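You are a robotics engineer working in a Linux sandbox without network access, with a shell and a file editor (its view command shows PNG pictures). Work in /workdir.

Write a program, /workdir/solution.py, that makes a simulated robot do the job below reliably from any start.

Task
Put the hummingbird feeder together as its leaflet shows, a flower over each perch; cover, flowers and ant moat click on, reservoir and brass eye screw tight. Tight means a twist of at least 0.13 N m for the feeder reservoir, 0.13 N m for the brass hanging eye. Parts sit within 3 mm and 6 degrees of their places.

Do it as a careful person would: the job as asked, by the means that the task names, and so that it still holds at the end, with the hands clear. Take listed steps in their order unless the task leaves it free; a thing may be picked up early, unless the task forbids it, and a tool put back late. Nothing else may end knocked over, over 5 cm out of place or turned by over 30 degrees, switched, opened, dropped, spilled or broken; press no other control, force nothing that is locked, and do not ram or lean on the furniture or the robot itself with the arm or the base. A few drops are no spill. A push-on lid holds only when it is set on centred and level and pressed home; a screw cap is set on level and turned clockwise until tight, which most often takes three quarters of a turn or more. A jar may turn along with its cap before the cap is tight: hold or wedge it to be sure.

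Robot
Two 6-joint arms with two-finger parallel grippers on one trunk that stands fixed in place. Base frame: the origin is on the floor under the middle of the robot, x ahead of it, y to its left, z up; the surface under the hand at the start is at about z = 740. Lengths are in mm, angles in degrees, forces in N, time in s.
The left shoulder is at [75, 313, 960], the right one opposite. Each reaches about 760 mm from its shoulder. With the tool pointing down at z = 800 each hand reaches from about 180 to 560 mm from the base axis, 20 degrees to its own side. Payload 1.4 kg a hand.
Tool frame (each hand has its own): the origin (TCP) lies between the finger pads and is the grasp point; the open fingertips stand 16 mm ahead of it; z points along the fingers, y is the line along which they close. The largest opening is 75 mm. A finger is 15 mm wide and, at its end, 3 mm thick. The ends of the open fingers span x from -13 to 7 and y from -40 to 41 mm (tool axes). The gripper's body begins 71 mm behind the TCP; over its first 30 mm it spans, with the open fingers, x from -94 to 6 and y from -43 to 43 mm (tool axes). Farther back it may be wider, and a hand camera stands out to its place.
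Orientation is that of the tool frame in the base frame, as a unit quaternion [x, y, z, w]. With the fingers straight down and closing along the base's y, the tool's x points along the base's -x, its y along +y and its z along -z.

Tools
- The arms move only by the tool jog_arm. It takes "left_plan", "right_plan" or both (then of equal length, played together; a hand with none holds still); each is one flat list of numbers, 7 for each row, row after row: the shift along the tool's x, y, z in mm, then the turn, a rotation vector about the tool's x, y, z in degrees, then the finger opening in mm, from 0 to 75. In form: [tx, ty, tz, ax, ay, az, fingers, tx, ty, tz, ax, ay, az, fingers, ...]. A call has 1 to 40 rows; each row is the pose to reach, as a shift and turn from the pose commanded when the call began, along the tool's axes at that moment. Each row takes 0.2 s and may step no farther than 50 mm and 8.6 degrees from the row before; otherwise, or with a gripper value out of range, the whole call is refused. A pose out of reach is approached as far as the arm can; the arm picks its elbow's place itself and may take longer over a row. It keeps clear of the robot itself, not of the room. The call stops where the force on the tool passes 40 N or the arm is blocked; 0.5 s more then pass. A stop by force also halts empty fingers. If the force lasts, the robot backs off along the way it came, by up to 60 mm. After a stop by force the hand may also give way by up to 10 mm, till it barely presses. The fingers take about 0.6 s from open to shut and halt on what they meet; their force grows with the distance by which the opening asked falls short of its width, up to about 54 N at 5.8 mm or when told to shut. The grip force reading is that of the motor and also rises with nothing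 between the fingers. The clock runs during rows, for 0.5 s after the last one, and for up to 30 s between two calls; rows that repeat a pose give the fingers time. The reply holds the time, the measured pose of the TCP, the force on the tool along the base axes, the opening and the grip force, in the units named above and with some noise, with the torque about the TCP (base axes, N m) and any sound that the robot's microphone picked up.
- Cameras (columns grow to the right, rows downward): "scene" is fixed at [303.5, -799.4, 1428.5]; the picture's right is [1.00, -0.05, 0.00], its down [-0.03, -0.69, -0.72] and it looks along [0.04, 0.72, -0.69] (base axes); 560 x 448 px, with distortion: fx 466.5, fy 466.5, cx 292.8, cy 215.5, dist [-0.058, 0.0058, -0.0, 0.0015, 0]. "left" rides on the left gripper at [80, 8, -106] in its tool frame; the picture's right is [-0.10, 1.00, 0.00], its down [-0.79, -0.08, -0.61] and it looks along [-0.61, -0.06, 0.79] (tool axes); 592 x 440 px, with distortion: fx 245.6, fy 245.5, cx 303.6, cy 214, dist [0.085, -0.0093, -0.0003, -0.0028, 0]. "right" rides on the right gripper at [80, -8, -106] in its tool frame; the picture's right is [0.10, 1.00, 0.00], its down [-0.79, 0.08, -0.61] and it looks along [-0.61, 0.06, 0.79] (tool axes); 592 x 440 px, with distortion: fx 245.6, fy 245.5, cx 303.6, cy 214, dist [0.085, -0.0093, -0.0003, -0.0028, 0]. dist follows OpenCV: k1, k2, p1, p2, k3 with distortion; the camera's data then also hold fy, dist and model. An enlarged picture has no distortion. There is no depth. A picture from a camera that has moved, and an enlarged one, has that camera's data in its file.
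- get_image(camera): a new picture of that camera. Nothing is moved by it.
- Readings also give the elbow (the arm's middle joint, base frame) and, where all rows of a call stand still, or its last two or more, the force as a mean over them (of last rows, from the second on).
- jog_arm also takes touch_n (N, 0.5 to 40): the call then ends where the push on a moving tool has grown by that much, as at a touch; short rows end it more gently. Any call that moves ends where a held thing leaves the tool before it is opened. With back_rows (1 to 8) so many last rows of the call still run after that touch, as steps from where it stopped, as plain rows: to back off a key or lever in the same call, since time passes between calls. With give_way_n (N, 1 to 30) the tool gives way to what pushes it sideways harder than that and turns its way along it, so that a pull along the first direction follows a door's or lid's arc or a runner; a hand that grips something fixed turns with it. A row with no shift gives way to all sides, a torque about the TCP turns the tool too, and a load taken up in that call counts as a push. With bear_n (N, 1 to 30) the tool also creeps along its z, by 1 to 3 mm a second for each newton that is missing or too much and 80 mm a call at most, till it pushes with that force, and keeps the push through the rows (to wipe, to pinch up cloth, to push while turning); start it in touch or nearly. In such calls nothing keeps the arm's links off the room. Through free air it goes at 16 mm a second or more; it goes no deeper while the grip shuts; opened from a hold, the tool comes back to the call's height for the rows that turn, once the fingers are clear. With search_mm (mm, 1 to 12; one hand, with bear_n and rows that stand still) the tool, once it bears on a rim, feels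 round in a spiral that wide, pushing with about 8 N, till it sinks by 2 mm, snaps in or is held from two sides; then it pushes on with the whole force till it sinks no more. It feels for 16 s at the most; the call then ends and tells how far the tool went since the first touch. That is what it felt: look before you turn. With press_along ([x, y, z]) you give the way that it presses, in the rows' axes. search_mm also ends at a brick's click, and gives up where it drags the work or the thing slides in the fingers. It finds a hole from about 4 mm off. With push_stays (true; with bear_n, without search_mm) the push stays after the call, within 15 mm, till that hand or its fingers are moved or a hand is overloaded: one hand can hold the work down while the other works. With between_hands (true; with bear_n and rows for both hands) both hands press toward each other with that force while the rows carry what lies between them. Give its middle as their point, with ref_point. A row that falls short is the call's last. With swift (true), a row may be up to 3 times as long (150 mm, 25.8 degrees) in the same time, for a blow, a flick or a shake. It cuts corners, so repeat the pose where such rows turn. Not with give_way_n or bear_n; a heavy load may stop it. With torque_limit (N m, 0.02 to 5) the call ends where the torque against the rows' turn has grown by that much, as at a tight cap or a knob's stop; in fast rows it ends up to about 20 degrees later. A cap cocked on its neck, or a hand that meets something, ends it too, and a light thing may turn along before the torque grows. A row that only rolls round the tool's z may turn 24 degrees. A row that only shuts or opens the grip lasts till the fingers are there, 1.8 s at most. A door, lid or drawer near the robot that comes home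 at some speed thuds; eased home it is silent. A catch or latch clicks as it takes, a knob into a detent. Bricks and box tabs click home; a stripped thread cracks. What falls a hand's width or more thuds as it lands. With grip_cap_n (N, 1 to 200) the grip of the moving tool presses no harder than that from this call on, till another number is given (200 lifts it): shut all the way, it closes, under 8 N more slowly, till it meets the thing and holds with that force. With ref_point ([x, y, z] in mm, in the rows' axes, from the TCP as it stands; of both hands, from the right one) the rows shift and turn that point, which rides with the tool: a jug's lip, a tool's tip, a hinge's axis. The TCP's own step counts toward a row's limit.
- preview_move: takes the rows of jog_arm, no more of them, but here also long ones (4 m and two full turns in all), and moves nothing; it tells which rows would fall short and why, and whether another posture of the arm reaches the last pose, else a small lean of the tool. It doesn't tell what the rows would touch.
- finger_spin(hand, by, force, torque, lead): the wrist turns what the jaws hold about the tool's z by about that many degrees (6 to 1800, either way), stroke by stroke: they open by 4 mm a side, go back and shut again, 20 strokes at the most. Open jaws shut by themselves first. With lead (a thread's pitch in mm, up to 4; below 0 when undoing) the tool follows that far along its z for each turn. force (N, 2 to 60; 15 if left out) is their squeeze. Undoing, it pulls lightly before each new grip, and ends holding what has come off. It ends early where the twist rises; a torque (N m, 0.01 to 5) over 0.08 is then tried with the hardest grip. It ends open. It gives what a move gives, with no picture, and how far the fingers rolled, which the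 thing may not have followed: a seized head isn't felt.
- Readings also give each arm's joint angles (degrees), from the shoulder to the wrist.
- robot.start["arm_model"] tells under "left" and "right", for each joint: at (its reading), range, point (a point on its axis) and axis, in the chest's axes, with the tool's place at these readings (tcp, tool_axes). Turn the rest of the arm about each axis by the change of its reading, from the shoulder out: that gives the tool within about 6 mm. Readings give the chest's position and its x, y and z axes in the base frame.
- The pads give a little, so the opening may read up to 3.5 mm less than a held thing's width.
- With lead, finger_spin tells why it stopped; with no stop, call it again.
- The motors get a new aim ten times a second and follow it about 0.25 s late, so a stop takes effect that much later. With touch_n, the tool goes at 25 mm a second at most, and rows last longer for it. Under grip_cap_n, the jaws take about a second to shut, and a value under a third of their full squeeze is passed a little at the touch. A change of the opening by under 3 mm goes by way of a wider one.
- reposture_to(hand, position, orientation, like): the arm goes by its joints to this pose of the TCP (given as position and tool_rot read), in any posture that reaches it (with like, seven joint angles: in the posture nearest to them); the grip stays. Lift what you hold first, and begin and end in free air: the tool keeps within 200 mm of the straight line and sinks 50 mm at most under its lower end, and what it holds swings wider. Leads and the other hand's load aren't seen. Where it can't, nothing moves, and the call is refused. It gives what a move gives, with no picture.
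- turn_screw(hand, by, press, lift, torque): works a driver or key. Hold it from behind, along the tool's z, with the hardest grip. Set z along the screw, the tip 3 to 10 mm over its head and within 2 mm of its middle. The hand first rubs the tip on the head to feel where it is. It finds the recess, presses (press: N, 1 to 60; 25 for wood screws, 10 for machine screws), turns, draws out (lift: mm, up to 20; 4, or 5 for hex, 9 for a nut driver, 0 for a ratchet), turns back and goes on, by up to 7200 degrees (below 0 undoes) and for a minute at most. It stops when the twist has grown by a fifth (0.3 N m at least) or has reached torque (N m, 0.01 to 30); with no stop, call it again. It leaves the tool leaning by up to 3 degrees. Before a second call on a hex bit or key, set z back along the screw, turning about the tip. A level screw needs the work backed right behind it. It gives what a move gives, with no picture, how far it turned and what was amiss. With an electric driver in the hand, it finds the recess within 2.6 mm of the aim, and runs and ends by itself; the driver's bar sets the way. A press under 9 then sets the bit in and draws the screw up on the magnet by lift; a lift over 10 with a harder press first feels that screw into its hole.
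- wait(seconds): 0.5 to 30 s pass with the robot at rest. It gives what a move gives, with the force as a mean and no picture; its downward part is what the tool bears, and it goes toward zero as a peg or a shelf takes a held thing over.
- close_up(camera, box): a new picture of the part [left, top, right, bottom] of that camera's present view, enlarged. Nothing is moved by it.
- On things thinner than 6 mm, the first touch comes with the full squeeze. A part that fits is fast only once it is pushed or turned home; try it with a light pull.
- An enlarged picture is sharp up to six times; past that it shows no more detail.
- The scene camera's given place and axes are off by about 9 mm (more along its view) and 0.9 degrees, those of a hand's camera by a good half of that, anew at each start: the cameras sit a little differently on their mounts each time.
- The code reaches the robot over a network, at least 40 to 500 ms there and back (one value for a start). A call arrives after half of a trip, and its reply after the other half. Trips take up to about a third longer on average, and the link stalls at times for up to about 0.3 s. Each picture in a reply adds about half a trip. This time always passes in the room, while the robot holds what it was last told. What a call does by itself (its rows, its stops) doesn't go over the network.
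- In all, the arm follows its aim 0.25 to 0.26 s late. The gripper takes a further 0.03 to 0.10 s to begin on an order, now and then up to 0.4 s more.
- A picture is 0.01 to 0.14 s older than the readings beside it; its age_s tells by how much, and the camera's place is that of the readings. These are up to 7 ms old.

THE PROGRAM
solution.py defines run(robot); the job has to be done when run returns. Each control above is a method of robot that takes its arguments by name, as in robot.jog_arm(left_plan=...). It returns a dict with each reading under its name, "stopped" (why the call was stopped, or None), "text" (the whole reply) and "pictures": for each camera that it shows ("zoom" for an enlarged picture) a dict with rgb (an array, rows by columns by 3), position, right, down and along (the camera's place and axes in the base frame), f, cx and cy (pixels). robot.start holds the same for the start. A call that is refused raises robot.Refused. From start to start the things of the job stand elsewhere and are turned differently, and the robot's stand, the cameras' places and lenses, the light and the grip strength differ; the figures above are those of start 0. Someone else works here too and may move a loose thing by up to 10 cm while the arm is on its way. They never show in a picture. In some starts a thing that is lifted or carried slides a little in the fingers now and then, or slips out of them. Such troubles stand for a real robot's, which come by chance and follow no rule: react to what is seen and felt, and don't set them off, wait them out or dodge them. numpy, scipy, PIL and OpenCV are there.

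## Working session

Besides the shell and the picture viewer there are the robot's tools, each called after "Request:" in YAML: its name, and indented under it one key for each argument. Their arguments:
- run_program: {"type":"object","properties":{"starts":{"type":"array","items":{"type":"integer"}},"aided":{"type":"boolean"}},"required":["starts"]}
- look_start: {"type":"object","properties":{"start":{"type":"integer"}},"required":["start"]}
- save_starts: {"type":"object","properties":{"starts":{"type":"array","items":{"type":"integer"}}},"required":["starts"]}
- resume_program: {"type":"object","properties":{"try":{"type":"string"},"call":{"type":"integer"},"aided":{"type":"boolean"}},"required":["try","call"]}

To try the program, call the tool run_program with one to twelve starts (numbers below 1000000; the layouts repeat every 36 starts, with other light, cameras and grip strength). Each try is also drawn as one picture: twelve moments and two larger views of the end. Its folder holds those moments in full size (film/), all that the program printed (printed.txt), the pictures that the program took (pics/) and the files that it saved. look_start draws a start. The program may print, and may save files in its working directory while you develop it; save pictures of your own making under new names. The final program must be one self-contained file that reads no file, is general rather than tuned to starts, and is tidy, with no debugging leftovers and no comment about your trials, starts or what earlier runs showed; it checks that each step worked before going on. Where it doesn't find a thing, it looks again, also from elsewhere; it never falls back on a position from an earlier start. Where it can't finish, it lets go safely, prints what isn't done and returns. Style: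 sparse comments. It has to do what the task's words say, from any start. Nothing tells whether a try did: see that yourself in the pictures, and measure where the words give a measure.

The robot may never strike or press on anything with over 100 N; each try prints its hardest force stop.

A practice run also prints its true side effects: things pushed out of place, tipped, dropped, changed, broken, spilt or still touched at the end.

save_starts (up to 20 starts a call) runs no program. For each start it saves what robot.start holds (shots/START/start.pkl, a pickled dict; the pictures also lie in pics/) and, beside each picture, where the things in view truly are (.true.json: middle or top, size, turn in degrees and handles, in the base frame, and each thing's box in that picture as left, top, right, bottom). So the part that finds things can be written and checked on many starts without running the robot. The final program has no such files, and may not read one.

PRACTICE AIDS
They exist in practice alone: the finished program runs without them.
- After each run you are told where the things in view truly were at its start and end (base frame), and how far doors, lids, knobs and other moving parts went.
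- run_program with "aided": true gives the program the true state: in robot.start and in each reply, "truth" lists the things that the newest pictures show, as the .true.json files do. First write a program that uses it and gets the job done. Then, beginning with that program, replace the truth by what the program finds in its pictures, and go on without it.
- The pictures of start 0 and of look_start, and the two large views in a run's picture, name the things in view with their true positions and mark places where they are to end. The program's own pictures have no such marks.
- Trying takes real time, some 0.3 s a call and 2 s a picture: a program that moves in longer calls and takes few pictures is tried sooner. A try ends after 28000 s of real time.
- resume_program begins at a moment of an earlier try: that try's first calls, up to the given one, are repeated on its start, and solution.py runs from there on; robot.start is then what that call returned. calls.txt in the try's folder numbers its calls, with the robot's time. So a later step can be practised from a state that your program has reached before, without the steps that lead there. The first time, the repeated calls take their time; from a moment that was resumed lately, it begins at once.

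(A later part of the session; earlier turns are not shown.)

```bash
cd /workdir; cat src/f_arm.py src/g_world.py src/h_find.py
```

```text
# ---------------------------------------------------------------- the arms

# Per joint, in degrees: how far it trails its command, its least step, its play and its sag per N m.
FRICTION = np.array([0.35, 1.35, 0.95, 1.1, 1.0, 0.8])
LEAST_STEP = np.array([0.1, 0.2, 0.2, 0.06, 0.06, 0.15])
PLAY = np.array([0.16, 0.065, 0.01, 0.03, 0.13, 0.08])
SAG = np.array([0, 0.025, 0, 0.55, 0.5, 0])
STIFFNESS = np.radians([80, 80, 80, 10, 10, 10])
# Spread of what differs from start to start: joint offsets, camera mount, shoulder mount.
ERROR_SPREAD = np.array([0.5, 0.6, 0.6, 2.4, 1.0, 2.4, 0.5, 0.5, 0.7, 0.2, 0.2, 0.2, 10, 6, 3, 0.45, 0.4, 0.1])


class Trouble(Exception):
    """A step did not work out."""


def read_pose(reply, hand):
    return pose(Rotation.from_quat(reply[hand + "_tool_rot"]).as_matrix(), reply[hand + "_position"])


def between(A, B, share):
    return nudged(A, gap(A, B) * share)


class Arm:
    """One arm. q is what its motors read, aim what they were told, T where its tool truly is."""

    def __init__(self, call, hand, start):
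        self.call, self.hand = call, hand
        self.side = MIRROR[hand][1]
        self.shoulder = SHOULDER * MIRROR[hand][:3]
        self.errors, self.play = np.zeros(18), np.zeros(6)
        self.q = self.aim = np.array(start[hand + "_joint angles"])[JOINTS]
        self.lens = View(start["pictures"][hand])
        self.given_mount = self.mount = inv(read_pose(start, hand)) @ self.lens.T
        self.balance = np.ones(3)
        self.opening, self.load, self.lost = 75.0, None, True
        self.read(start)

    def read(self, reply):
        q = np.array(reply[self.hand + "_joint angles"])[JOINTS]
        T, axes, places = forward(self.hand, q)
        weight = 1 / np.array([0.12, 0.12, 0.12, 0.05, 0.05, 0.05])
        slope = leverage(axes, places, T[:3, 3]) * weight[:, None]
        miss = gap(T, read_pose(reply, self.hand)) * weight
        self.moved_to(q + np.linalg.solve(slope.T @ slope + np.eye(6) / 0.04 ** 2, slope.T @ miss))
        self.width = reply[self.hand + "_width"]
        self.force = np.array(reply[self.hand + "_wrist_force"])
        self.torque = np.array(reply[self.hand + "_ft_torque"])

    def moved_to(self, q):
        self.play = np.clip(self.play + q - self.q, -PLAY, PLAY)
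        self.q = q

    @property
    def stand(self):
        return nudged(pose(p=self.shoulder), self.errors[12:]) @ pose(p=-self.shoulder)

    @property
    def bent(self):
        return self.q + SAG * gravity(self.hand, self.q) - self.play

    @property
    def T(self):
        return self.stand @ forward(self.hand, self.bent + self.errors[:6])[0]

    @property
    def eye(self):
        return nudged(self.mount, self.errors[6:12])

    def camera(self, bent):
        return self.stand @ forward(self.hand, bent + self.errors[:6])[0] @ self.eye

    def angles(self, T):
        """Motor angles for true poses, and their distance from the limits."""
        q, spare = inverse(self.hand, inv(self.stand) @ T)
        q = q - self.errors[:6] - SAG * gravity(self.hand, q)
        return q, np.minimum(spare + 2, np.minimum(q - LIMITS[:, 0], LIMITS[:, 1] - q).min(-1))

    def jump(self, q):
        """Goes by the joints through free air; this also makes the aim known again."""
        aim = q + FRICTION * np.clip((q - self.q) / 2, -1, 1)
        T = forward(self.hand, aim)[0]
        self.call("reposture_to", hand=self.hand, position=T[:3, 3].tolist(), like=np.insert(aim, 2, 0).tolist(),
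                  orientation=Rotation.from_matrix(T[:3, :3]).as_quat().tolist())
        self.aim, self.lost = aim, False
        if np.abs(self.q - q).max() > 12:
            raise Trouble("the %s arm did not get there" % self.hand)

    def steer(self, aims, opening=None, **options):
        """Sends the motors through these aims, one row each or more."""
        self.opening = self.opening if opening is None else float(np.clip(opening, 0, 75))
        rows = [self.aim]
        for aim in aims:
            step = gap(*forward(self.hand, np.array([rows[-1], aim]))[0])
            rows += list(np.linspace(rows[-1], aim, int(max(norm(step[:3]) / 44, norm(step[3:]) / 8.2)) + 2)[1:])
        rows = rows[1:]
        while rows:
            batch, rows = rows[:20], rows[20:]
            steps = inv(forward(self.hand, self.aim)[0]) @ forward(self.hand, np.array(batch))[0]
            plan = [float(x) for D in steps for x in (*D[:3, 3], *rotvec(D[:3, :3]), self.opening)]
            reply = self.call("jog_arm", **{self.hand + "_plan": plan}, **options)
            self.aim = batch[-1]
            DEV.note("steer", hand=self.hand, n=DEV.n, aim=self.aim, q=self.q, rows=len(batch))  # dev
            if reply["stopped"] or "bear_n" in options:
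                self.aim, self.lost = self.q.copy(), True
                break
        return reply

    def follow(self, poses, opening=None, rest=0, force=0.0, tip=(0, 0, 0), **options):
        """Follows true poses, leading each joint by its friction, and by what it takes to bear down with a force."""
        path, spare = self.angles(np.array(poses))
        if spare.min() < 1.5:
            raise Trouble("out of the %s arm's reach" % self.hand)
        lead, aims = self.aim - self.q - self.bearing(self.q, force, tip), []
        for step, q in zip(np.diff(np.vstack([self.q - self.play, path]), axis=0), path):
            lead = np.clip(lead + 12 * step, -FRICTION - PLAY, FRICTION + PLAY)
            aims.append(q + lead + self.bearing(q, force, tip))
        return self.steer(aims + aims[-1:] * rest, opening, **options)

    def bearing(self, q, force, tip):
        """How far the joints must be led for a point of the tool to bear down with a force."""
        T, axes, places = forward(self.hand, q + self.errors[:6])
        return -force * np.cross(axes, apply(T, tip) - places)[:, 2] / 1000 / STIFFNESS

    def glide(self, T, pace=25.0, **options):
        """Goes straight to a true pose, pace mm a row."""
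        now = self.T
        way = gap(now, T)
        n = int(max(norm(way[:3]) / pace, norm(way[3:]) / min(pace, 7.0))) + 1
        return self.follow([between(now, T, (k + 1) / n) for k in range(n)], **options)

    def slopes(self, point):
        _, axes, places = forward(self.hand, self.bent + self.errors[:6])
        return leverage(axes, places, apply(inv(self.stand), point))

    def settle(self, T, near=1.0, tip=(0, 0, 0), tries=5, rise=0.5):
        """Works a point of the tool to within near of its goal; small errors are left to the wrist.

        With no weight on rise, it is only put on the arc along which the shoulder alone takes it there.
        """
        weight, before = np.array([1, 1, rise, 0.6, 0.6, 0.6]), self.q + 1
        for attempt in range(tries + 1):
            now = self.T @ pose(p=tip)
            miss, slope = gap(now, T @ pose(p=tip)), self.slopes(now[:3, 3])
            if not rise:
                arc = slope[:, 1] / slope[2, 1]
                miss, slope = miss - arc * miss[2], slope - np.outer(arc, slope[2])
            DEV.settle(self, attempt, miss)  # dev
            miss, slope = miss * weight, slope * weight[:, None]
            if (norm(miss[:3]) < near and norm(miss[3:]) < near + 0.7) or attempt == tries:
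                return norm(miss[:3])
            choices = []
            for free in itertools.product((0, 1), *[(0, 1)[:1 + (rise > 0)]] * 2, (0, 1), (0, 1), (0, 1)):
                step = np.linalg.solve((slope * free).T @ (slope * free) + 0.02 * np.eye(6), (slope * free).T @ miss)
                doubt = norm(slope * LEAST_STEP * free) ** 2
                choices.append((norm(miss - slope @ step) ** 2 + doubt, np.round(step, 6)))
            step = min(choices, key=lambda choice: choice[0])[1]
            sense, lag = np.sign(step), self.aim - self.q
            step = step + sense * PLAY - self.play * np.abs(sense)
            stuck = np.abs(self.q - before) < 0.3
            lead = sense * np.clip(lag * sense, FRICTION + 0.7 * LEAST_STEP, np.where(stuck, 2.5, 1.25) * FRICTION)
            before = self.q
            aim = self.q + np.where(sense == 0, 0.5 * lag, lead + step)
            self.steer([aim, aim])

    def dip(self, by, point):
        """Lowers a point of the tool, or lifts it, by the shoulder alone."""
        step, lag = -by / self.slopes(point)[2, 1], self.aim - self.q
        aim = self.q + 0.4 * np.clip(lag, -FRICTION, FRICTION)
        aim[1] = self.q[1] + np.sign(step) * np.clip(np.sign(step) * lag[1], FRICTION[1] + 0.2, 2.4)
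        return self.steer([aim + np.eye(6)[1] * step * share for share in (0, 0.33, 0.67, 1)])

    def push(self, force, tip, rows=4):
        """Bears straight down on what a point of the tool touches."""
        lead = self.bearing(self.q, force, tip)
        lead[:3] += np.clip(self.bearing(self.q, 4, tip), -FRICTION, FRICTION)[:3] * (force > 0)
        return self.steer(list(np.linspace(self.aim, self.q + lead, rows + 1)[1:]) + [self.q + lead])

    def grip(self, opening, **options):
        return self.steer([self.aim], opening, **options)

    def picture(self, box=None):
        """A picture of the hand's camera, or of a box in it, with the hand noted as hiding things."""
        if box is None:
            view = View(self.call("get_image", camera=self.hand)["pictures"][self.hand], self.balance)
        else:
            view = View(self.call("close_up", camera=self.hand, box=box)["pictures"]["zoom"], self.balance)
        self.moved_to(inverse(self.hand, view.T @ inv(self.given_mount))[0])
        view.T = self.T @ self.eye
        view.hide(fingers(max(self.width, 0)), self.T, 0.8)
        view.hide(PALM, self.T, 2.0)
        view.arm, view.bent = self, self.bent
        DEV.view(view)  # dev
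        return view

    def close_up(self, points, spare=6.0):
        """An enlarged picture that takes in these points and spare mm around them."""
        self.lens.T = self.T @ self.eye
        pixels = self.lens.project(points)
        spare = spare * self.lens.f / norm(np.mean(points, 0) - self.lens.T[:3, 3])
        low = np.clip(pixels.min(0) - spare, 0, self.lens.size)
        high = np.clip(pixels.max(0) + spare, 0, self.lens.size)
        size = np.minimum(max((high - low).max(), 130), self.lens.size)
        low = np.clip((low + high - size) / 2, 0, self.lens.size - size)
        return self.picture([int(x) for x in (*low, *(low + size))])


# ---------------------------------------------------------------- what is where

class Thing:
    """A part or an obstacle. Once fitted, it has a parent and a place on it."""

    def __init__(self, kind, T):
        self.kind, self.pose = kind, T
        self.parent = self.hand = self.stay = None

    @property
    def T(self):
        carrier = self.hand or self.parent
        return self.pose if carrier is None else carrier.T @ self.pose

    @property
    def shape(self):
        return getattr(self, "whole", None) or SHAPES[self.kind]

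    @property
    def middle(self):
        return apply(self.T, self.shape.middle)

    def put(self, T, parent=None, hand=None):
        carrier = hand or parent
        self.parent, self.hand = parent, hand
        self.pose = T if carrier is None else inv(carrier.T) @ T

    def distance(self, points):
        local = apply(inv(self.T), points)
        return np.min([solid.distance(local) for solid in SOLIDS[self.kind]], 0)


class Stay:
    """A part standing level at one place, with the sightings of it there. Only the base shows its turn well."""

    def __init__(self, kind, T):
        self.kind, self.T, self.sightings = kind, T, []

    def add(self, view, found):
        turn = heading(self.T[:, 0]) - heading(found.T[:, 0])
        T = found.T @ pose(rot_z(turn - wrap(turn, 90) * (self.kind == "base")))
        floor = np.diag([0.4, 0.4, 0.4, 0.2, 0.2, 0.2 if self.kind == "base" else 99]) ** 2
        info = np.linalg.inv(np.linalg.inv(found.info + 1e-6 * np.eye(6)) + floor)
        self.sightings.append((view.arm, view.bent, inv(view.T) @ T, info))


def calibrate(arms, stays, rounds=3):
    """Finds the arms' errors that make all sightings agree with each other and with the table."""
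    size = 18 * len(arms)
    for _ in range(rounds):
        H = np.diag(np.tile(ERROR_SPREAD, len(arms)) ** -2.0)
        g = -H @ np.concatenate([arm.errors for arm in arms])
        eliminated = []
        for stay in stays:
            own = np.diag([1e-6, 1e-6, 6, 100, 100, 1e-4])
            pull = own @ np.r_[0, 0, TABLE - stay.T[2, 3], gap(stay.T, levelled(stay.T))[3:]]
            cross = np.zeros((6, size))
            for arm, bent, seen, info in stay.sightings:
                tool, axes, places = forward(arm.hand, bent + arm.errors[:6])
                stand = arm.stand
                camera = stand @ tool @ arm.eye
                miss, at, R = gap(stay.T, camera @ seen), stay.T[:3, 3], tool[:3, :3]
                slope, k = np.zeros((6, size)), 18 * arms.index(arm)
                slope[:, k:k + 18] = np.hstack([leverage(axes, apply(stand, places), at), np.vstack([R, 0 * R]),
                                                leverage(R.T, camera[:3, 3], at), np.eye(6)[:, :3],
                                                leverage(np.eye(3), arm.shoulder, at)])
                W = info / np.sqrt(1 + miss @ info @ miss / 12)
                H += slope.T @ W @ slope
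                g -= slope.T @ W @ miss
                own, pull, cross = own + W, pull + W @ miss, cross + W @ slope
            free, tied = np.linalg.solve(own, pull), np.linalg.solve(own, cross)
            H -= cross.T @ tied
            g += cross.T @ free
            eliminated.append((free, tied))
        step = np.linalg.solve(H, g)
        for k, arm in enumerate(arms):
            arm.errors = arm.errors + step[18 * k:18 * k + 18]
        for stay, (free, tied) in zip(stays, eliminated):
            stay.T = nudged(stay.T, free + tied @ step)


def colour_balance(view):
    """Gains that give the table its usual colour."""
    grid = np.array(list(itertools.product(range(330, 620, 10), range(-450, 450, 10), [TABLE])), float)
    pixels = view.project(grid[apply(inv(view.T), grid)[:, 2] > 20])
    rgb = view.sample(pixels[view.inside(pixels)][None])[0]
    rgb = rgb[rgb[:, 1] >= np.percentile(rgb[:, 1], 60)]
    return TABLE_COLOUR / np.median(rgb / rgb[:, 1:2], 0)


def find_mount(arm):
    """Finds where the camera sits by the outline of the fingers at three openings."""
    views, shapes = [], []
    for opening in (40, 0, 75):
        arm.grip(opening)
        view = arm.picture([150, 130, 450, 355])
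        view.T, view.screens = arm.given_mount, []
        views.append(view)
        shapes.append(fingers(max(arm.width, 0), 4))
    best = max((fit(views, shapes, pose(p=(x, y, 0)), 8, (8, 8, 8, 0.3, 0.3, 0.3), 9)
                for x in (-5, 5) for y in (-5, 5)), key=lambda found: found.score)
    DEV.say("mount", arm.hand, gap(np.eye(4), best.T), round(best.score, 2))  # dev
    arm.mount = inv(best.T) @ arm.given_mount
    return best.score


# ---------------------------------------------------------------- finding things

# How each part may lie: its tilt, or for an upright part on a support the height of its origin.
RESTS = {
    "base": [np.eye(3)],
    "cover": [np.eye(3)],
    "perch": [rot_y(23), rot_y(-8) @ rot_x(180), rot_y(-90), 13.0]
             + [rot_x(side * tilt) @ rot_z(-side * 13) for side in (-1, 1) for tilt in (77, 90)],
    "flower": [np.eye(3), rot_x(180), rot_y(58), rot_y(58) @ rot_z(30), 6.5],
    "gasket": [np.eye(3)],
    "reservoir": [np.eye(3), rot_y(90)],
    "moat": [np.eye(3), rot_y(62), rot_y(80), rot_y(162)],
    "eye": [np.eye(3), rot_x(104), rot_x(-104)],
}
MAP_STEP = 4.0
MAP = np.stack(np.meshgrid(np.arange(80, 1000, MAP_STEP), np.arange(-780, 780, MAP_STEP), TABLE, indexing="ij"), -1)[:, :, 0]


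def resting(kind, rest, yaw):
    """The pose of a part that lies with its middle over the origin."""
    shape = SHAPES[kind]
    R, z = (np.eye(3), rest) if np.isscalar(rest) else (rest, -(shape.shell @ rest[2]).min())
    R = rot_z(yaw) @ R
    return pose(R, np.r_[-(R @ shape.middle)[:2], TABLE + z])


@functools.lru_cache(None)
def resting_poses(kind):
    poses = []
    for rest in RESTS[kind]:
        period = SYMMETRY[kind] if np.isscalar(rest) or abs(rest[2, 2]) > 0.999 else 360
        poses += [resting(kind, rest, yaw) for yaw in range(0, max(period, 1), 15 if SYMMETRY[kind] >= 90 else 20)]
    return np.array(poses)


@functools.lru_cache(None)
def surface_points(shape, n=4000):
    """Points spread evenly over a shape's surface."""
    A, B, C = shape.V[shape.F].transpose(1, 0, 2)
    area = np.cumsum(norm(np.cross(B - A, C - A), axis=1))
    k = np.searchsorted(area, (np.arange(n) + 0.5) / n * area[-1])
    u, v = np.sqrt(np.arange(n) * 0.754878 % 1)[:, None], (np.arange(n) * 0.569840 % 1)[:, None]
    return (A[k] * (1 - u) + B[k] * u * (1 - v) + C[k] * u * v).astype(np.float32)


def blobs(view, colour, valid):
    """Masks of the patches of one colour."""
    def around(share):
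        return np.ones((2 * int(view.f * share / 2) + 1,) * 2)

    red, green = view.rgb[..., 0], view.rgb[..., 1]
    mask = likeness(view.rgb, colour) > 0.5
    if colour == "black":
        mask &= green < 0.5 * cv2.morphologyEx(green, cv2.MORPH_CLOSE, around(0.15))
    mask = np.uint8(mask & valid)
    if colour == "clear":
        mask = cv2.morphologyEx(mask & ~view.glare, cv2.MORPH_CLOSE, around(0.025))
        mask = cv2.morphologyEx(mask, cv2.MORPH_OPEN, around(0.025))
    count, labels, stats, _ = cv2.connectedComponentsWithStats(mask)
    found = [labels == k for k in range(1, count) if stats[k, cv2.CC_STAT_AREA] > (view.f / 55) ** 2]
    if colour in ("yellow", "brass"):
        def brassy(blob):
            beside = np.median(green[cv2.dilate(np.uint8(blob), around(0.06)) > blob])
            return 2.5 * np.log(np.median(red[blob] / green[blob])) - np.median(green[blob]) / beside > 0.1

        found = [blob for blob in found if brassy(blob) == (colour == "brass")]
    return found


def match_blob(view, blob, valid, shape, poses, cells=36):
    """Poses of a shape, shifted along the table, by how well their silhouettes cover a blob, as (overlap, pose)."""
    camera, pixels = view.T[:3, 3], np.argwhere(blob)[:, ::-1]
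    ray = unit(view.rays(pixels[::len(pixels) // 200 + 1]).mean(0))
    middles = poses[:, :3, :3] @ shape.middle + poses[:, :3, 3]
    far = (np.median(middles[:, 2]) - camera[2]) / min(ray[2], -0.01)
    R, cell = swing(UP, ray), 2.7 * shape.radius / cells
    area = len(pixels) * (far * (ray @ view.T[:3, 2]) ** 1.5 / view.f / cell) ** 2
    if ray[2] > -0.3 or not 0.04 < area / cells ** 2 < 0.75:
        return []
    grid = (np.stack(np.mgrid[:cells, :cells], -1) - (cells - 1) / 2) * cell
    seen, valid = (layer > 0.5 for layer in view.lookup(camera + far * ray + grid @ R.T[:2], blob, valid))
    beyond = max(area - 1.2 * seen.sum(), 0)
    points, matches = surface_points(shape) - np.float32(shape.middle), []
    for T, middle in zip(poses, middles):
        P = points @ np.float32(T[:3, :3].T @ R)
        flat = P[:, :2] * (0.975 * far / cell / ((middle[2] - camera[2]) / ray[2] + P[:, 2:]))
        shift, step = np.zeros(2), np.zeros(2)
        for _ in range(2 if valid.all() else 4):
            shift = shift - step
            whole = np.zeros((cells, cells), bool)
            whole[tuple(np.clip(flat + np.float32(shift + cells / 2), 0, cells - 1).astype(int).T)] = True
            drawn = whole & valid
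            step = grid[drawn].sum(0) / cell / max(drawn.sum(), 1)
        through = far * ray + R[:, :2] @ (shift - step) * cell
        overlap = (drawn & seen).sum() / ((drawn | seen).sum() + beyond) * (drawn.sum() / whole.sum()) ** 0.4
        matches.append((overlap, shifted(T, camera + through * (middle[2] - camera[2]) / through[2] - middle)))
    return sorted(matches, key=lambda match: -match[0])


def unhidden(view, things):
    """The pixels of a view that show neither the hand nor the leaflet's print."""
    hidden = np.zeros(view.size[::-1], np.uint8)
    for thing in things:
        if thing.kind == "leaflet":
            y, z = np.mgrid[-218:219:10.9, 2:340:10]
            P = apply(inv(view.T) @ thing.T @ pose(rot_y(36)), np.c_[0 * y.ravel(), y.ravel(), z.ravel()])
            pixels = view.pixels(P[P[:, 2] > 0.45 * norm(P, axis=1)])
            if len(pixels):
                cv2.fillConvexPoly(hidden, cv2.convexHull(pixels.astype(np.int32)), 1)
    return view.open & (hidden == 0)


def presence(view, shape, T, valid):
    """The share of a shape that the view can show, and how much of that has the shape's colour."""
    P = apply(inv(view.T) @ T, surface_points(shape)[::16])
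    pixels = view.pixels(P)
    pixels = pixels[view.inside(pixels) & (P[:, 2] > 0.5 * norm(P, axis=1))].round().astype(int)
    pixels = pixels[valid[pixels[:, 1], pixels[:, 0]]]
    colour = likeness(view.rgb[pixels[:, 1], pixels[:, 0]], shape.colour)
    return len(pixels) / len(P), np.sum(colour > 0.5) / max(len(pixels), 1)


def detect(views, kinds, things, table):
    """The parts of these kinds that the views show, the surest first, as (weight, Thing)."""
    found, valids = [], [unhidden(view, things) for view in views]
    for view, valid in zip(views, valids):
        for colour in {SHAPES[kind].colour for kind in kinds}:
            for blob, kind in itertools.product(blobs(view, colour, valid), SHAPES):
                if SHAPES[kind].colour == colour:
                    matches = match_blob(view, blob, valid, SHAPES[kind], resting_poses(kind))
                    by_rest = {round(T[2, 3]): (overlap, Thing(kind, T), view) for overlap, T in matches[::-1]}
                    found += [entry for entry in by_rest.values() if entry[0] > max(0.33, matches[0][0] - 0.2)]
    groups = []
    for overlap, thing, view in sorted(found, key=lambda entry: -entry[0]):
        for first, votes in groups:
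            if (first.kind == thing.kind and abs(first.T[2, 3] - thing.T[2, 3]) < 0.5
                    and norm(first.middle - thing.middle) < 14 + thing.shape.radius / 8):
                votes.setdefault(view, overlap)
                break
        else:
            groups.append((thing, {view: overlap}))
    ranked = []
    for thing, votes in groups:
        if table is None or table.margin(thing.middle) > -10:
            others = [presence(view, thing.shape, thing.T, valid) for view, valid in zip(views, valids)
                      if view not in votes and norm(view.T[:3, 3] - thing.middle) < 600]
            doubts = sum(shown > 0.8 and colour < 0.05 for shown, colour in others)
            usual = abs(thing.T[2, 3] - resting_poses(thing.kind)[0, 2, 3]) < 0.5
            weight = sum((overlap - 0.3) ** 2 for overlap in votes.values()) * (len(votes) / (len(votes) + doubts)) ** 2
            ranked.append((weight * (1 if usual else 0.6), thing))
    kept = []
    for weight, thing in sorted(ranked, key=lambda entry: -entry[0]):
        if not any(other.shape.colour == thing.shape.colour
                   and norm(other.middle - thing.middle) < max(other.shape.radius, thing.shape.radius) for _, other in kept):
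            kept.append((weight, thing))
    return [entry for entry in kept if entry[1].kind in kinds]


class Table:
    """The table top as the views show it, and the things on it that are not parts."""

    def __init__(self, views):
        def mosaic(colour, height):
            layers = np.array([view.lookup(MAP + UP * height, likeness(view.rgb, colour) * view.open, view.open)
                               for view in views])
            return layers[:, 0].max(0), layers[:, 0].sum(0) / (layers[:, 1].sum(0) + 0.05)

        free = cv2.morphologyEx(np.uint8(mosaic("table", 0)[0] > 0.6), cv2.MORPH_OPEN, np.ones((5, 5)))
        _, labels, stats, _ = cv2.connectedComponentsWithStats(free)
        if len(stats) < 2:
            raise Trouble("the table is not in view")
        self.edges = ConvexHull(MAP[labels == 1 + np.argmax(stats[1:, cv2.CC_STAT_AREA])][:, :2]).equations
        top = self.margin(MAP) > 0
        wood = mosaic("wood", 14)[1] * top
        board = best_place(wood, lambda x, y: np.maximum(np.abs(x) - 125, np.abs(y) - 75), range(0, 180, 2))
        wood = wood * (Thing("board", board).distance(MAP + UP) > 12)
        stand = best_place(wood, lambda x, y: np.hypot(x, y) - 36, [0])
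        leaflet = best_place(mosaic("paper", 0)[1] * (MAP[..., 0] > 500),
                             lambda x, y: np.where(x < 30, np.maximum(-x, np.abs(y) - 212), 99), range(-24, 25, 2))
        self.things = [Thing("board", board), Thing("stand", stand), Thing("leaflet", leaflet)]
        DEV.maps = free, wood  # dev

    def margin(self, points):
        return -(points[..., :2] @ self.edges[:, :2].T + self.edges[:, 2]).max(-1)


def best_place(layer, distance, yaws):
    """The pose at which a figure, given by the distance from its outline, best matches a map."""
    grid, best = np.stack(np.mgrid[-60:61, -60:61], -1) * MAP_STEP, (-np.inf, None)
    for yaw in yaws:
        d = distance(*np.moveaxis(grid @ rot_z(yaw)[:2, :2], -1, 0))
        kernel = np.clip(-d / 2, -1, 1) * (d < 20) * np.where(d < -20, 0.3, 1)
        score = cv2.filter2D(np.float32(layer - 0.35), -1, np.float32(kernel))
        at = np.unravel_index(np.argmax(score), score.shape)
        best = max(best, (score[at], yaw, at))
    return pose(rot_z(best[1]), MAP[best[2]])
```

```bash
cd /workdir; cat src/i_plan.py src/j_job.py; cat exp/dev.py exp/devmod.py exp/steps.py
```

```text
# ---------------------------------------------------------------- planning

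def hand_balls(width):
    """Balls (x, y, z, radius) that fill the hand, in the tool's frame."""
    balls = []
    for z in (15.5, 12, 6, 0, -7, -14, -23, -32, -42, -52):
        back = np.interp(-z, (-16, -13, 14, 38, 62), (-6.4, -9.5, -32, -58, -100))
        thick = np.interp(-z, (-16, 14, 38, 62), (1.7, 6.5, 17, 27))
        spare = np.interp(-z, (-6, 14, 52), (0.3, 1.5, 4))
        xs = np.linspace(back, 4.5 if z > 14 else 7, int((7 - back) / (6 + spare * 2)) + 2)
        balls += [(x, side * (width / 2 + y), z, spare) for x in xs for y in (2 * spare, thick) for side in (-1, 1)]
    reach = max(32, width / 2 + 16)
    balls += [(x, y, -78, 19) for x in range(-5, -95, -21) for y in np.linspace(-reach, reach, 5)]
    balls += [(-44, 0, z, 38) for z in range(-115, -200, -27)] + [(-105, 0, -180, 52)]
    balls += [(x, 0, -122, 10) for x in range(0, 70, 16)] + [(89, 0, -119, 25)]
    return np.array(balls)


def clearance(points, radii, things):
    """How far the balls keep from the table and from things."""
    least = (points[..., 2] - radii).min() - TABLE
    for thing in things:
        if thing.kind in ("leaflet", "robot") or norm(points - thing.T[:3, 3], axis=-1).min() < 200:
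            least = min(least, (thing.distance(points) - radii).min())
    return least


def body(arm, q, width, grasp=None):
    """Balls in the base frame for hand, forearm and load, at motor angles q[n, 6]."""
    T, _, places = forward(arm.hand, q + arm.errors[:6])
    T, places = arm.stand @ T, apply(arm.stand, places)
    balls = hand_balls(width)
    if grasp is not None:
        kind, in_hand = grasp
        shell = SHAPES[kind].shell
        balls = np.vstack([balls, np.pad(apply(in_hand, shell[::len(shell) // 60 + 1]), ((0, 0), (0, 1)))])
    shares = np.array([0, 0.35, 0.7, 1])[:, None]
    forearm = places[:, 2:3] * shares + places[:, 3:4] * (1 - shares)
    points = np.concatenate([balls[:, :3] @ T[:, :3, :3].transpose(0, 2, 1) + T[:, None, :3, 3], forearm], 1)
    return points, np.r_[balls[:, 3], [52] * 4]


class Grasp:
    """The tool's pose in a part's frame, and the part's width there."""

    def __init__(self, frame, lean, pad, width, cost):
        self.T = frame @ pose(DOWN @ rot_y(lean)) @ pose(p=(-pad[0], 0, -pad[1]))
        self.lean, self.width, self.cost = lean, width, cost


def grasps(kind):
    """All ways to hold a kind of part: where the pads touch it, how deep, and how the tool leans to it."""
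    around, ends = range(0, 360, 15), (0, 180)
    holds = {
        "base": [(pose(rot_z(a)) @ pose(rot_z(b), (0, 57.4, 21)), 3.2, (6,)) for a in around for b in ends]
                + [(T @ pose(rot_z(b), (71, 0, 10)), 21, (10, 13)) for T in QUARTERS for b in ends],
        "cover": [(pose(rot_z(a), (0, 0, 25)), 42, (7, 11)) for a in around],
        "perch": [(pose(rot_z(a), (x, 0, 7)), 14, (9, 11.5, 14)) for a in ends for x in (0, 3)],
        "flower": [(pose(rot_z(a), (0, 0, 20)), 27, (8, 11)) for a in around],
        "gasket": [(pose(rot_z(a), (0, 0, 4)), 29, (14, 15)) for a in around],
        "reservoir": [(pose(rot_z(a), (0, 0, 95)), 56, (0,)) for a in around],
        "moat": [(pose(rot_z(a), (0, 0, 32)), 53, (2, 8)) for a in around],
        "eye": [(pose(rot_z(a), (0, 0, 26)), 28.3 if a % 180 else 4.7, (5, 9)) for a in range(0, 360, 90)],
    }[kind]
    leans = range(-80, 81, 10) if kind in ("perch", "flower", "reservoir", "eye") else range(-50, 31, 10)
    return [Grasp(frame, lean, (np.interp(lean, (-30, 0, 30), (1.5, -1, -3)), depth), width, 0.7 * k)
            for frame, width, depths in holds for lean in leans for k, depth in enumerate(depths)]


def strain(arm, T):
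    """What it costs an arm to work at poses T; infinite where it can't."""
    q, spare = arm.angles(T)
    lean = np.degrees(np.arccos(np.clip(-T[..., 2, 2], -1, 1)))
    across = np.clip(-arm.side * T[..., 1, 3] - 60, 0, None)
    return np.where((spare > 4) & (lean < 75), (lean / 22) ** 2 + 3 * np.exp((4 - spare) / 7) + across / 40, np.inf)


def lifted(T, by):
    T = T.copy()
    T[..., 2, 3] += by
    return T


def backed(T, by):
    return T @ pose(p=(0, 0, -by))


def room(arm, poses, width, things):
    return clearance(*body(arm, arm.angles(np.array(poses))[0], width), things)


def choose(arms, thing, goals, things, options=None, goal_weight=1.5):
    """The arm, grasp, opening and goal with which a part is best taken to one of the goals, or None."""
    options = options or grasps(thing.kind)
    G, goals = np.array([grasp.T for grasp in options]), np.array(goals)
    others = [other for other in things if other is not thing]
    ranked = []
    for arm in arms:
        at = thing.T @ G
        cost = np.max([strain(arm, T) for T in (at, backed(at, 55), lifted(at, 45))], 0) + [g.cost for g in options]
        ok = np.flatnonzero(np.isfinite(cost))
        there = goals[None] @ G[ok, None]
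        total = cost[ok, None] + goal_weight * np.maximum(strain(arm, there), strain(arm, lifted(there, 60)))
        ranked += [(total[i, j], arm, ok[i], j) for i, j in zip(*np.nonzero(np.isfinite(total)))]
    ranked.sort(key=lambda entry: entry[0])
    takes, best, checks = {}, (np.inf, None), 0
    for cost, arm, i, j in ranked:
        if cost >= best[0] or checks > 500:
            break
        grasp = options[i]
        if (arm, i) not in takes:
            takes[arm, i] = take_room(arm, thing, grasp, others)
            checks += 1
        spare, opening = takes[arm, i]
        if spare < 0.8 or cost + tightness(spare) >= best[0]:
            continue
        there = goals[j] @ grasp.T
        if thing.kind == "gasket":
            there = lifted(there, 15.5)
        left = room(arm, [there, lifted(there, 14), backed(there, 25)], grasp.width + 6, others)
        checks += 1
        total = cost + tightness(spare) + tightness(left)
        if left > (-1 if thing.kind == 'gasket' else 0.8) and total < best[0]:
            best = total, (arm, grasp, opening, goals[j])
    DEV.say("choose", thing.kind, len(ranked), checks, "%.1f" % best[0], best[1] and (best[1][0].hand, best[1][1].lean, best[1][2]))  # dev
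    return best[1]


def tightness(spare):
    return 3 * np.exp(-spare / 2)


def take_room(arm, thing, grasp, others):
    """The room that the hand has to take a part, and the opening for it."""
    at = thing.T @ grasp.T
    way = [at, backed(at, 15), backed(at, 35), backed(at, 55)]
    best = (-np.inf, 0)
    for extra in (22, 14, 9):
        opening = min(grasp.width + extra, 75)
        spare = min(room(arm, way, opening, others + [thing]), extra / 3)
        best = max(best, (spare, opening))
        if spare > 2:
            break
    return best


def route(arm, goal, things):
    """Joint angles to pass on the way to a goal so that nothing is touched, or None."""
    def tucked(q):
        return np.array([q[0], 5, 85, np.clip(q[1:4].sum() - 90, 40, 82), 90, q[5]])

    load = arm.load and (arm.load.kind, arm.load.pose)
    things = [thing for thing in things if thing is not arm.load]

    def least(q):
        return clearance(*body(arm, q, arm.opening, load), things)

    need = min(22, least(np.array([arm.q, goal])) - 3)
    for stops in ([], [tucked(arm.q)], [tucked(goal)], [tucked(arm.q), tucked(goal)]):
        legs = zip([arm.q] + stops, stops + [goal])
        if all(least(np.linspace(a, b, int(np.abs(b - a)[:4].max() / 2.5 + np.abs(b - a).max() / 10) + 2)) > need
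               for a, b in legs):
            break
    return stops + [goal]


# ---------------------------------------------------------------- the job

class Cell:
    """The robot and what it knows of the things on the table."""

    def __init__(self, robot):
        self.robot = robot
        self.arms = [Arm(self.call, hand, robot.start) for hand in HANDS]
        self.things, self.stays = [Thing("robot", pose(p=(0, 0, TABLE)))], []

    @property
    def base(self):
        return next(thing for thing in self.things if thing.kind == "base")

    def call(self, name, **arguments):
        try:
            reply = getattr(self.robot, name)(**arguments)
        except self.robot.Refused as refusal:
            raise Trouble("%s was refused: %s" % (name, refusal))
        DEV.log(name, arguments, reply)  # dev
        if "left_position" in reply:
            for arm in self.arms:
                arm.read(reply)
        return reply

    def travel(self, arm, T):
        goal, spare = arm.angles(T)
        if spare < 1.5:
            raise Trouble("out of the %s arm's reach" % arm.hand)
        for q in route(arm, goal, self.things):
            arm.jump(q)

    def park(self, arm):
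        self.travel(arm, pose(DOWN, (280, 480 * arm.side, 990)))

    def screen(self, view, *shown):
        """Notes all other parts nearby as hiding things in a view."""
        for thing in self.things:
            merged = thing.kind == "cover" and thing.parent in shown or thing.kind == "base" and thing is shown[0].parent
            if thing not in shown and not merged and thing.kind in SHAPES and norm(thing.middle - shown[0].middle) < 170:
                view.hide(thing.shape, thing.T, 1.5)
        return view

    def sight(self, arm, thing, reach=4.0):
        """Looks closely at a part that is about where it is believed to be, and corrects its place."""
        view = self.screen(arm.close_up(apply(thing.T, thing.shape.shell), 8 + reach), thing)
        found = fit([view], thing.shape, thing.T, reach, (8, 8, 3, 1.5, 1.5, 8))
        DEV.fit(view, thing.shape, thing.T, found, thing.kind)  # dev
        if found.score > 0.55:
            self.note(view, thing, found)
        return found.score > 0.55

    def note(self, view, thing, found):
        """Takes a fit as a part's place and, if it stands level, learns the arm's errors from it."""
        level = thing.kind in ("base", "cover", "moat", "gasket") and found.T[2, 2] > 0.98
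        if level and found.score > 0.75 and found.shown > 0.5:
            if thing.stay is None:
                thing.stay = Stay(found.T)
                self.stays.append(thing.stay)
            thing.stay.add(view, found)
            calibrate(self.arms, self.stays)
            found.T = view.arm.camera(view.bent) @ inv(view.T) @ found.T
        rest = levelled(found.T) if level else found.T
        low = apply(rest, thing.shape.shell)[:, 2].min() - TABLE
        if abs(low) < 4:
            found.T = found.blend(raised(rest, -low), (99, 99, 0.6, *[0.25 if level else 5] * 2, 99))
        thing.put(found.T)

    def identify(self, arm, thing, spare=25):
        """Finds anew how a loose part lies, near where it is believed to be."""
        view = self.screen(arm.close_up(apply(thing.T, thing.shape.shell), spare), thing)
        patches = blobs(view, thing.shape.colour, 150)
        matches = sorted((m for blob in patches for m in match_blob(view, blob, thing.kind)[:4]),
                         key=lambda m: norm(m[1][:2, 3] - thing.T[:2, 3]) / 300 - m[0])[:4]
        fits = [fit([view], thing.shape, T, 4, (8, 8, 5, 4, 4, 8)) for overlap, T in matches]
        found = max(fits, key=lambda found: found.score, default=Fit(thing.T))
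        DEV.say("identify", np.array([m[0] for m in matches]), np.array([f.score for f in fits]))  # dev
        DEV.fit(view, thing.shape, thing.T, found, thing.kind)  # dev
        self.note(view, thing, found)

    def check_hold(self, arm, reach=3.0):
        """Finds how the load sits in the fingers."""
        thing = arm.load
        view = arm.close_up(apply(thing.T, thing.shape.shell), 10)
        view.T = arm.eye
        found = fit([view], thing.shape, thing.pose, reach, (2, 1, 1.5, 2, 4, 2))
        DEV.fit(view, thing.shape, thing.pose, found, "held " + thing.kind)  # dev
        if found.score > 0.45:
            thing.pose = found.T
        return found

    def take(self, arm, thing, grasp, opening):
        arm.opening = opening
        self.travel(arm, backed(thing.T @ grasp.T, 55))
        arm.steer([arm.aim] * 3, opening)
        self.sight(arm, thing)
        at = thing.T @ grasp.T
        arm.glide(backed(at, 12), rest=1)
        arm.settle(backed(at, 12), 2.0, tries=2)
        arm.glide(at, 8)
        arm.settle(at, 1.2, tries=3, rise=1.0)
        DEV.say("at grasp", gap(arm.T, at))  # dev
        arm.grip(0)
        DEV.say("gripped", arm.width)  # dev
        thing.put(thing.T, hand=arm)
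        thing.pose[1, 3] -= apply(thing.pose, grasp.T[:3, 3])[1]
        thing.stay, arm.load = None, thing
        arm.glide(raised(arm.T, 45), 15, rest=1)
        return self.check_hold(arm)

    def release(self, arm, opening):
        thing = arm.load
        thing.put(thing.T)
        arm.load = None
        arm.grip(opening)

    def enter(self, arm, parent, seat, deep=4.0):
        """Starts the load into its hole. After a miss it lifts a little and lands on the likeliest spot left."""
        part, entry, base = arm.load, ENTRY[arm.load.kind], self.base

        def hand_at(height, aside=(0, 0)):
            return shifted(parent.T @ seat, (*aside, height)) @ inv(part.pose)

        def offset():
            return apply(arm.T, tip) - apply(parent.T @ seat, foot)

        foot = np.array([0, 0, part.shape.shell[:, 2].min()])
        tip = apply(part.pose, foot)
        self.travel(arm, hand_at(entry + 32))
        arm.steer([arm.aim] * 2)
        self.sight(arm, base)
        arm.glide(hand_at(entry + 5), 10, rest=1)
        arm.settle(hand_at(entry + 4.5), 1.5, tip, tries=3)
        spots = np.array(list(itertools.product(np.arange(-5, 5.1, 0.25), repeat=2)))
        misses = []
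        for attempt in range(14):
            self.sight(arm, base, 3)
            chance = np.exp(-norm(spots, axis=1) ** 2 / 1.2) + 0.03 * np.exp(-norm(spots, axis=1) ** 2 / 12)
            for miss in misses:
                chance *= 1 - 0.9 * np.exp(-(norm(spots - miss, axis=1) / 1.0) ** 4)
            chance = cv2.GaussianBlur(chance.reshape(41, 41), (0, 0), 2.5)
            aside = spots[np.argmax(chance)]
            arm.settle(hand_at(entry, aside), 0.35, tip, tries=4, rise=0)
            hover = offset()
            arm.dip(hover[2] - entry + 1.5, apply(arm.T, tip))
            landed = offset()
            reply = arm.glide(raised(arm.T, min(entry - deep - 2 - landed[2], -2)), 2, rest=1)
            base.stay = None
            DEV.say("peck", aside, "hover", hover, "landed", landed, "then", offset(), arm.force, DEV.text(reply))  # dev
            if offset()[2] < entry - deep + 0.5:
                return
            early = offset()[2] + 0.4 - entry
            misses.append(landed[:2])
            if attempt == 0 and abs(early) < 3.5:
                ray = apply(arm.T, tip) - (arm.T @ arm.eye)[:3, 3]
                error = early * np.r_[0.8 * ray[:2] / -ray[2], -1]
                part.put(shifted(part.T, error), hand=arm)
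                tip, misses = apply(part.pose, foot), [landed[:2] + error[:2]]
            rim = max(offset()[2], entry)
            for _ in range(3):
                if offset()[2] < rim + 1.5:
                    arm.dip(offset()[2] - rim - 3, apply(arm.T, tip))
        raise Trouble("the %s did not find its hole" % part.kind)
import os; os.environ['OPENBLAS_NUM_THREADS']='1'
import sys,pickle,time,glob,json
sys.path.insert(0,'/workdir/exp'); sys.path.insert(0,'/workdir')
PIXEL_ORIGIN=-0.5; EDGE_BIAS=0.25
class _Dev:
    n=0; t=0; f=None; truth={}
    def log(s,name,k,r):
        s.n+=1; s.t=r.get('time',s.t)
        if s.f is None: s.f=open('log.pkl','wb')
        q=dict(r); q['pictures']={c:{a:b for a,b in p.items() if a!='rgb'} for c,p in r.get('pictures',{}).items()}
        pickle.dump((name,k,q),s.f); s.f.flush()
    def note(s,tag,**k):
        if s.f: pickle.dump(('note',tag,k),s.f); s.f.flush()
    def settle(s,arm,i,miss): s.note('settle',i=i,miss=miss,q=arm.q,aim=arm.aim,hand=arm.hand)
    def text(s,r): return ' | '.join(l for l in r['text'].split('\n') if not l.startswith(('left_','right_','chest','time','right joints','left joints')))
    quiet=False
    def fit(s,view,shape,T0,found,tag,quiet=False):
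        if not (quiet or s.quiet): s.say('fit',tag,'score %.2f shown %.2f'%(found.score,found.shown),gap(T0,found.T))
        os.makedirs('dbg',exist_ok=True); cv2.imwrite('dbg/%03d_%s.jpg'%(view.call,tag.replace(' ','_')),draw(view,shape,found.T,txt='%d %s %.2f'%(view.call,tag,found.score)))
    def view(s,v): v.call=s.n; s.note('view',call=s.n,T=v.T,bent=v.bent,hand=v.arm.hand,tool=v.arm.T,width=v.arm.width)
    def save(s,cell,name='state'):
        r=cell.robot; cell.robot=None; cs=[a.call for a in cell.arms]
        for a in cell.arms: a.call=None
        pickle.dump((s.n,cell),open('%s_%d.pkl'%(name,s.n),'wb')); cell.robot=r
        for a,c in zip(cell.arms,cs): a.call=c
    def load(s,robot,f):
        s.n,cell=pickle.load(open('/workdir/runs/'+f,'rb')); cell.robot=robot
        for a in cell.arms: a.call=cell.call
        if not kinds(cell,'robot'): cell.things.append(Thing("robot", pose(p=(0, 0, TABLE))))
        return cell
    def say(s,*a): print('[%d %.0fs]'%(s.n,s.t),*a)
DEV=_Dev()
for _f in sorted(glob.glob('/workdir/src/*.py')): exec(compile(open(_f).read(),_f,'exec'))
cv2.setNumThreads(1); np.set_printoptions(precision=2,suppress=True,linewidth=170)
def draw(view,shape,T,im=None,txt='',gain=1.25):
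    if im is None: im=np.clip(view.rgb[:,:,::-1]*gain,0,255).astype(np.uint8).copy()
    o=Outline(view,shape,T,5)
    for u,ou in zip(view.project(apply(T,o.points)),o.outer): cv2.circle(im,(int(u[0]*8+.5),int(u[1]*8+.5)),11,(255,0,0) if ou else (255,255,0),-1,cv2.LINE_AA,3)
    if txt: cv2.putText(im,txt,(4,28),0,0.9,(255,255,255),2)
    return im
NAMES={'feeder base':'base','feeder cover':'cover','perch':'perch','feeder flower':'flower','rubber gasket':'gasket','ant moat':'moat','brass hanging eye':'eye','feeder reservoir':'reservoir','drying board':'board','bottle stand':'stand','feeder leaflet':'leaflet'}
def thing_of(t):
    k=NAMES[t['name']]; c=np.array(t['centre']); R=rot_z(t['yaw'])
    if k=='leaflet': R=rot_z(t['yaw']+90); return Thing(k,pose(R,np.r_[c[:2]-96*R[:2,0],TABLE]))
    if k not in SHAPES: return Thing(k,pose(R,np.r_[c[:2],TABLE]))
    if k=='perch': R=R@rot_y(23)
    if k=='flower': R=R@rot_z(30)
    return Thing(k,pose(R,c-R@SHAPES[k].middle))
def load_log(d):
    L=[]
    with open(d+'/log.pkl','rb') as f:
        while True:
            try: L.append(pickle.load(f))
            except Exception: return L
def guarded(f):
    def run(robot):
        try: f(robot)
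        except Exception as e:
            import traceback; DEV.say('CRASH',repr(e),' < '.join('%s:%d'%(x.name,x.lineno) for x in traceback.extract_tb(e.__traceback__)[::-1][:7]))
        DEV.say('cpu',time.process_time())
    return run
def truth(c,arm,*kinds):
    r=c.call('get_image',camera=arm.hand)
    DEV.say('truth',[(NAMES[t['name']],t['centre'],t['yaw'],t.get('tilt')) for t in r['truth'] if NAMES[t['name']] in kinds])
def kinds(c,k): return [t for t in c.things if t.kind==k]
def load_views(d,n0=0):
    """call number -> (View as given, log record) for a run; n0 = calls repeated before it"""
    from PIL import Image
    files=sorted([f for f in glob.glob('/workdir/runs/'+d+'/pics/*.png') if not os.path.basename(f).startswith('000')],key=lambda f:int(os.path.basename(f).split('_')[0]))
    out={}; n=n0; i=0
    for name,k,r in load_log('/workdir/runs/'+d):
        if name=='note': continue
        n+=1
        for cam,p in r.get('pictures',{}).items():
            out[n]=(files[i],p,r); i+=1
    return out
def view_of(rec,balance=1.0):
    from PIL import Image
    return View(dict(rec[1],rgb=np.array(Image.open(rec[0]).convert('RGB'))),balance)
exec(open('/workdir/exp/dev.py').read())

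def look(c,arm,part):
    d=unit((part.T[:3,3]-arm.shoulder)*(1,1,0))
    Ts=[pose(rot_z(heading(d))@rot_y(-l)@rot_z(y)@DOWN,part.middle)@pose(p=(-30,0,-100)) for l in (15,0,30) for y in (0,45,-45,90,-90)]
    T=min(Ts,key=lambda T: strain(arm,T)+100*(room(arm,[T],75,c.things)<10))
    c.travel(arm,T); arm.steer([arm.aim]*3,75); c.sight(arm,part,9)
def get(c,part,parent,seats,arms):
    look(c,arms[0],part)
    goals=[parent.T@S@pose(rot_z(a)) for S in seats for a in range(0,360,SYMMETRY[part.kind] or 30)]
    arm,grasp,opening,goal=choose(arms,part,goals,c.things)
    seat=inv(parent.T)@goal
    c.take(arm,part,grasp,opening); DEV.say('hold',gap(inv(grasp.T),part.pose))
    return arm,grasp,seat
def do(c,part,parent,seats,arms):
    arm,grasp,seat=get(c,part,parent,seats,arms)
    c.enter(arm,parent,seat); goal=parent.T@seat
    r=arm.glide(raised(arm.T,goal[2,3]-part.T[2,3]-1),3,rest=1); DEV.say('down',gap(goal,part.T),arm.force,DEV.text(r))
    for F in (5,12,0):
        r=arm.push(F,part.pose[:3,3]); DEV.say(F,gap(goal,part.T),arm.force,DEV.text(r))
    c.release(arm,grasp.width+10); arm.glide(raised(arm.T,50),15,rest=2)
    part.put(goal,parent=parent); truth(c,arm,'base',part.kind); DEV.save(c)
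    return seat
def tr(c,arm,*ks):
    t=c.call('get_image',camera=arm.hand)['truth']; t={NAMES[x['name']]:x for x in t}
    return [([int(v) for v in t[k]['centre']],int(t[k]['yaw']),t[k]['tilt'],[int(v) for v in t[k]['foot_top_z']]) for k in ks if k in t]
def about(A,a,T): return A@pose(rot_z(a),(0,0,3.4*a/360))@inv(A)@T
```

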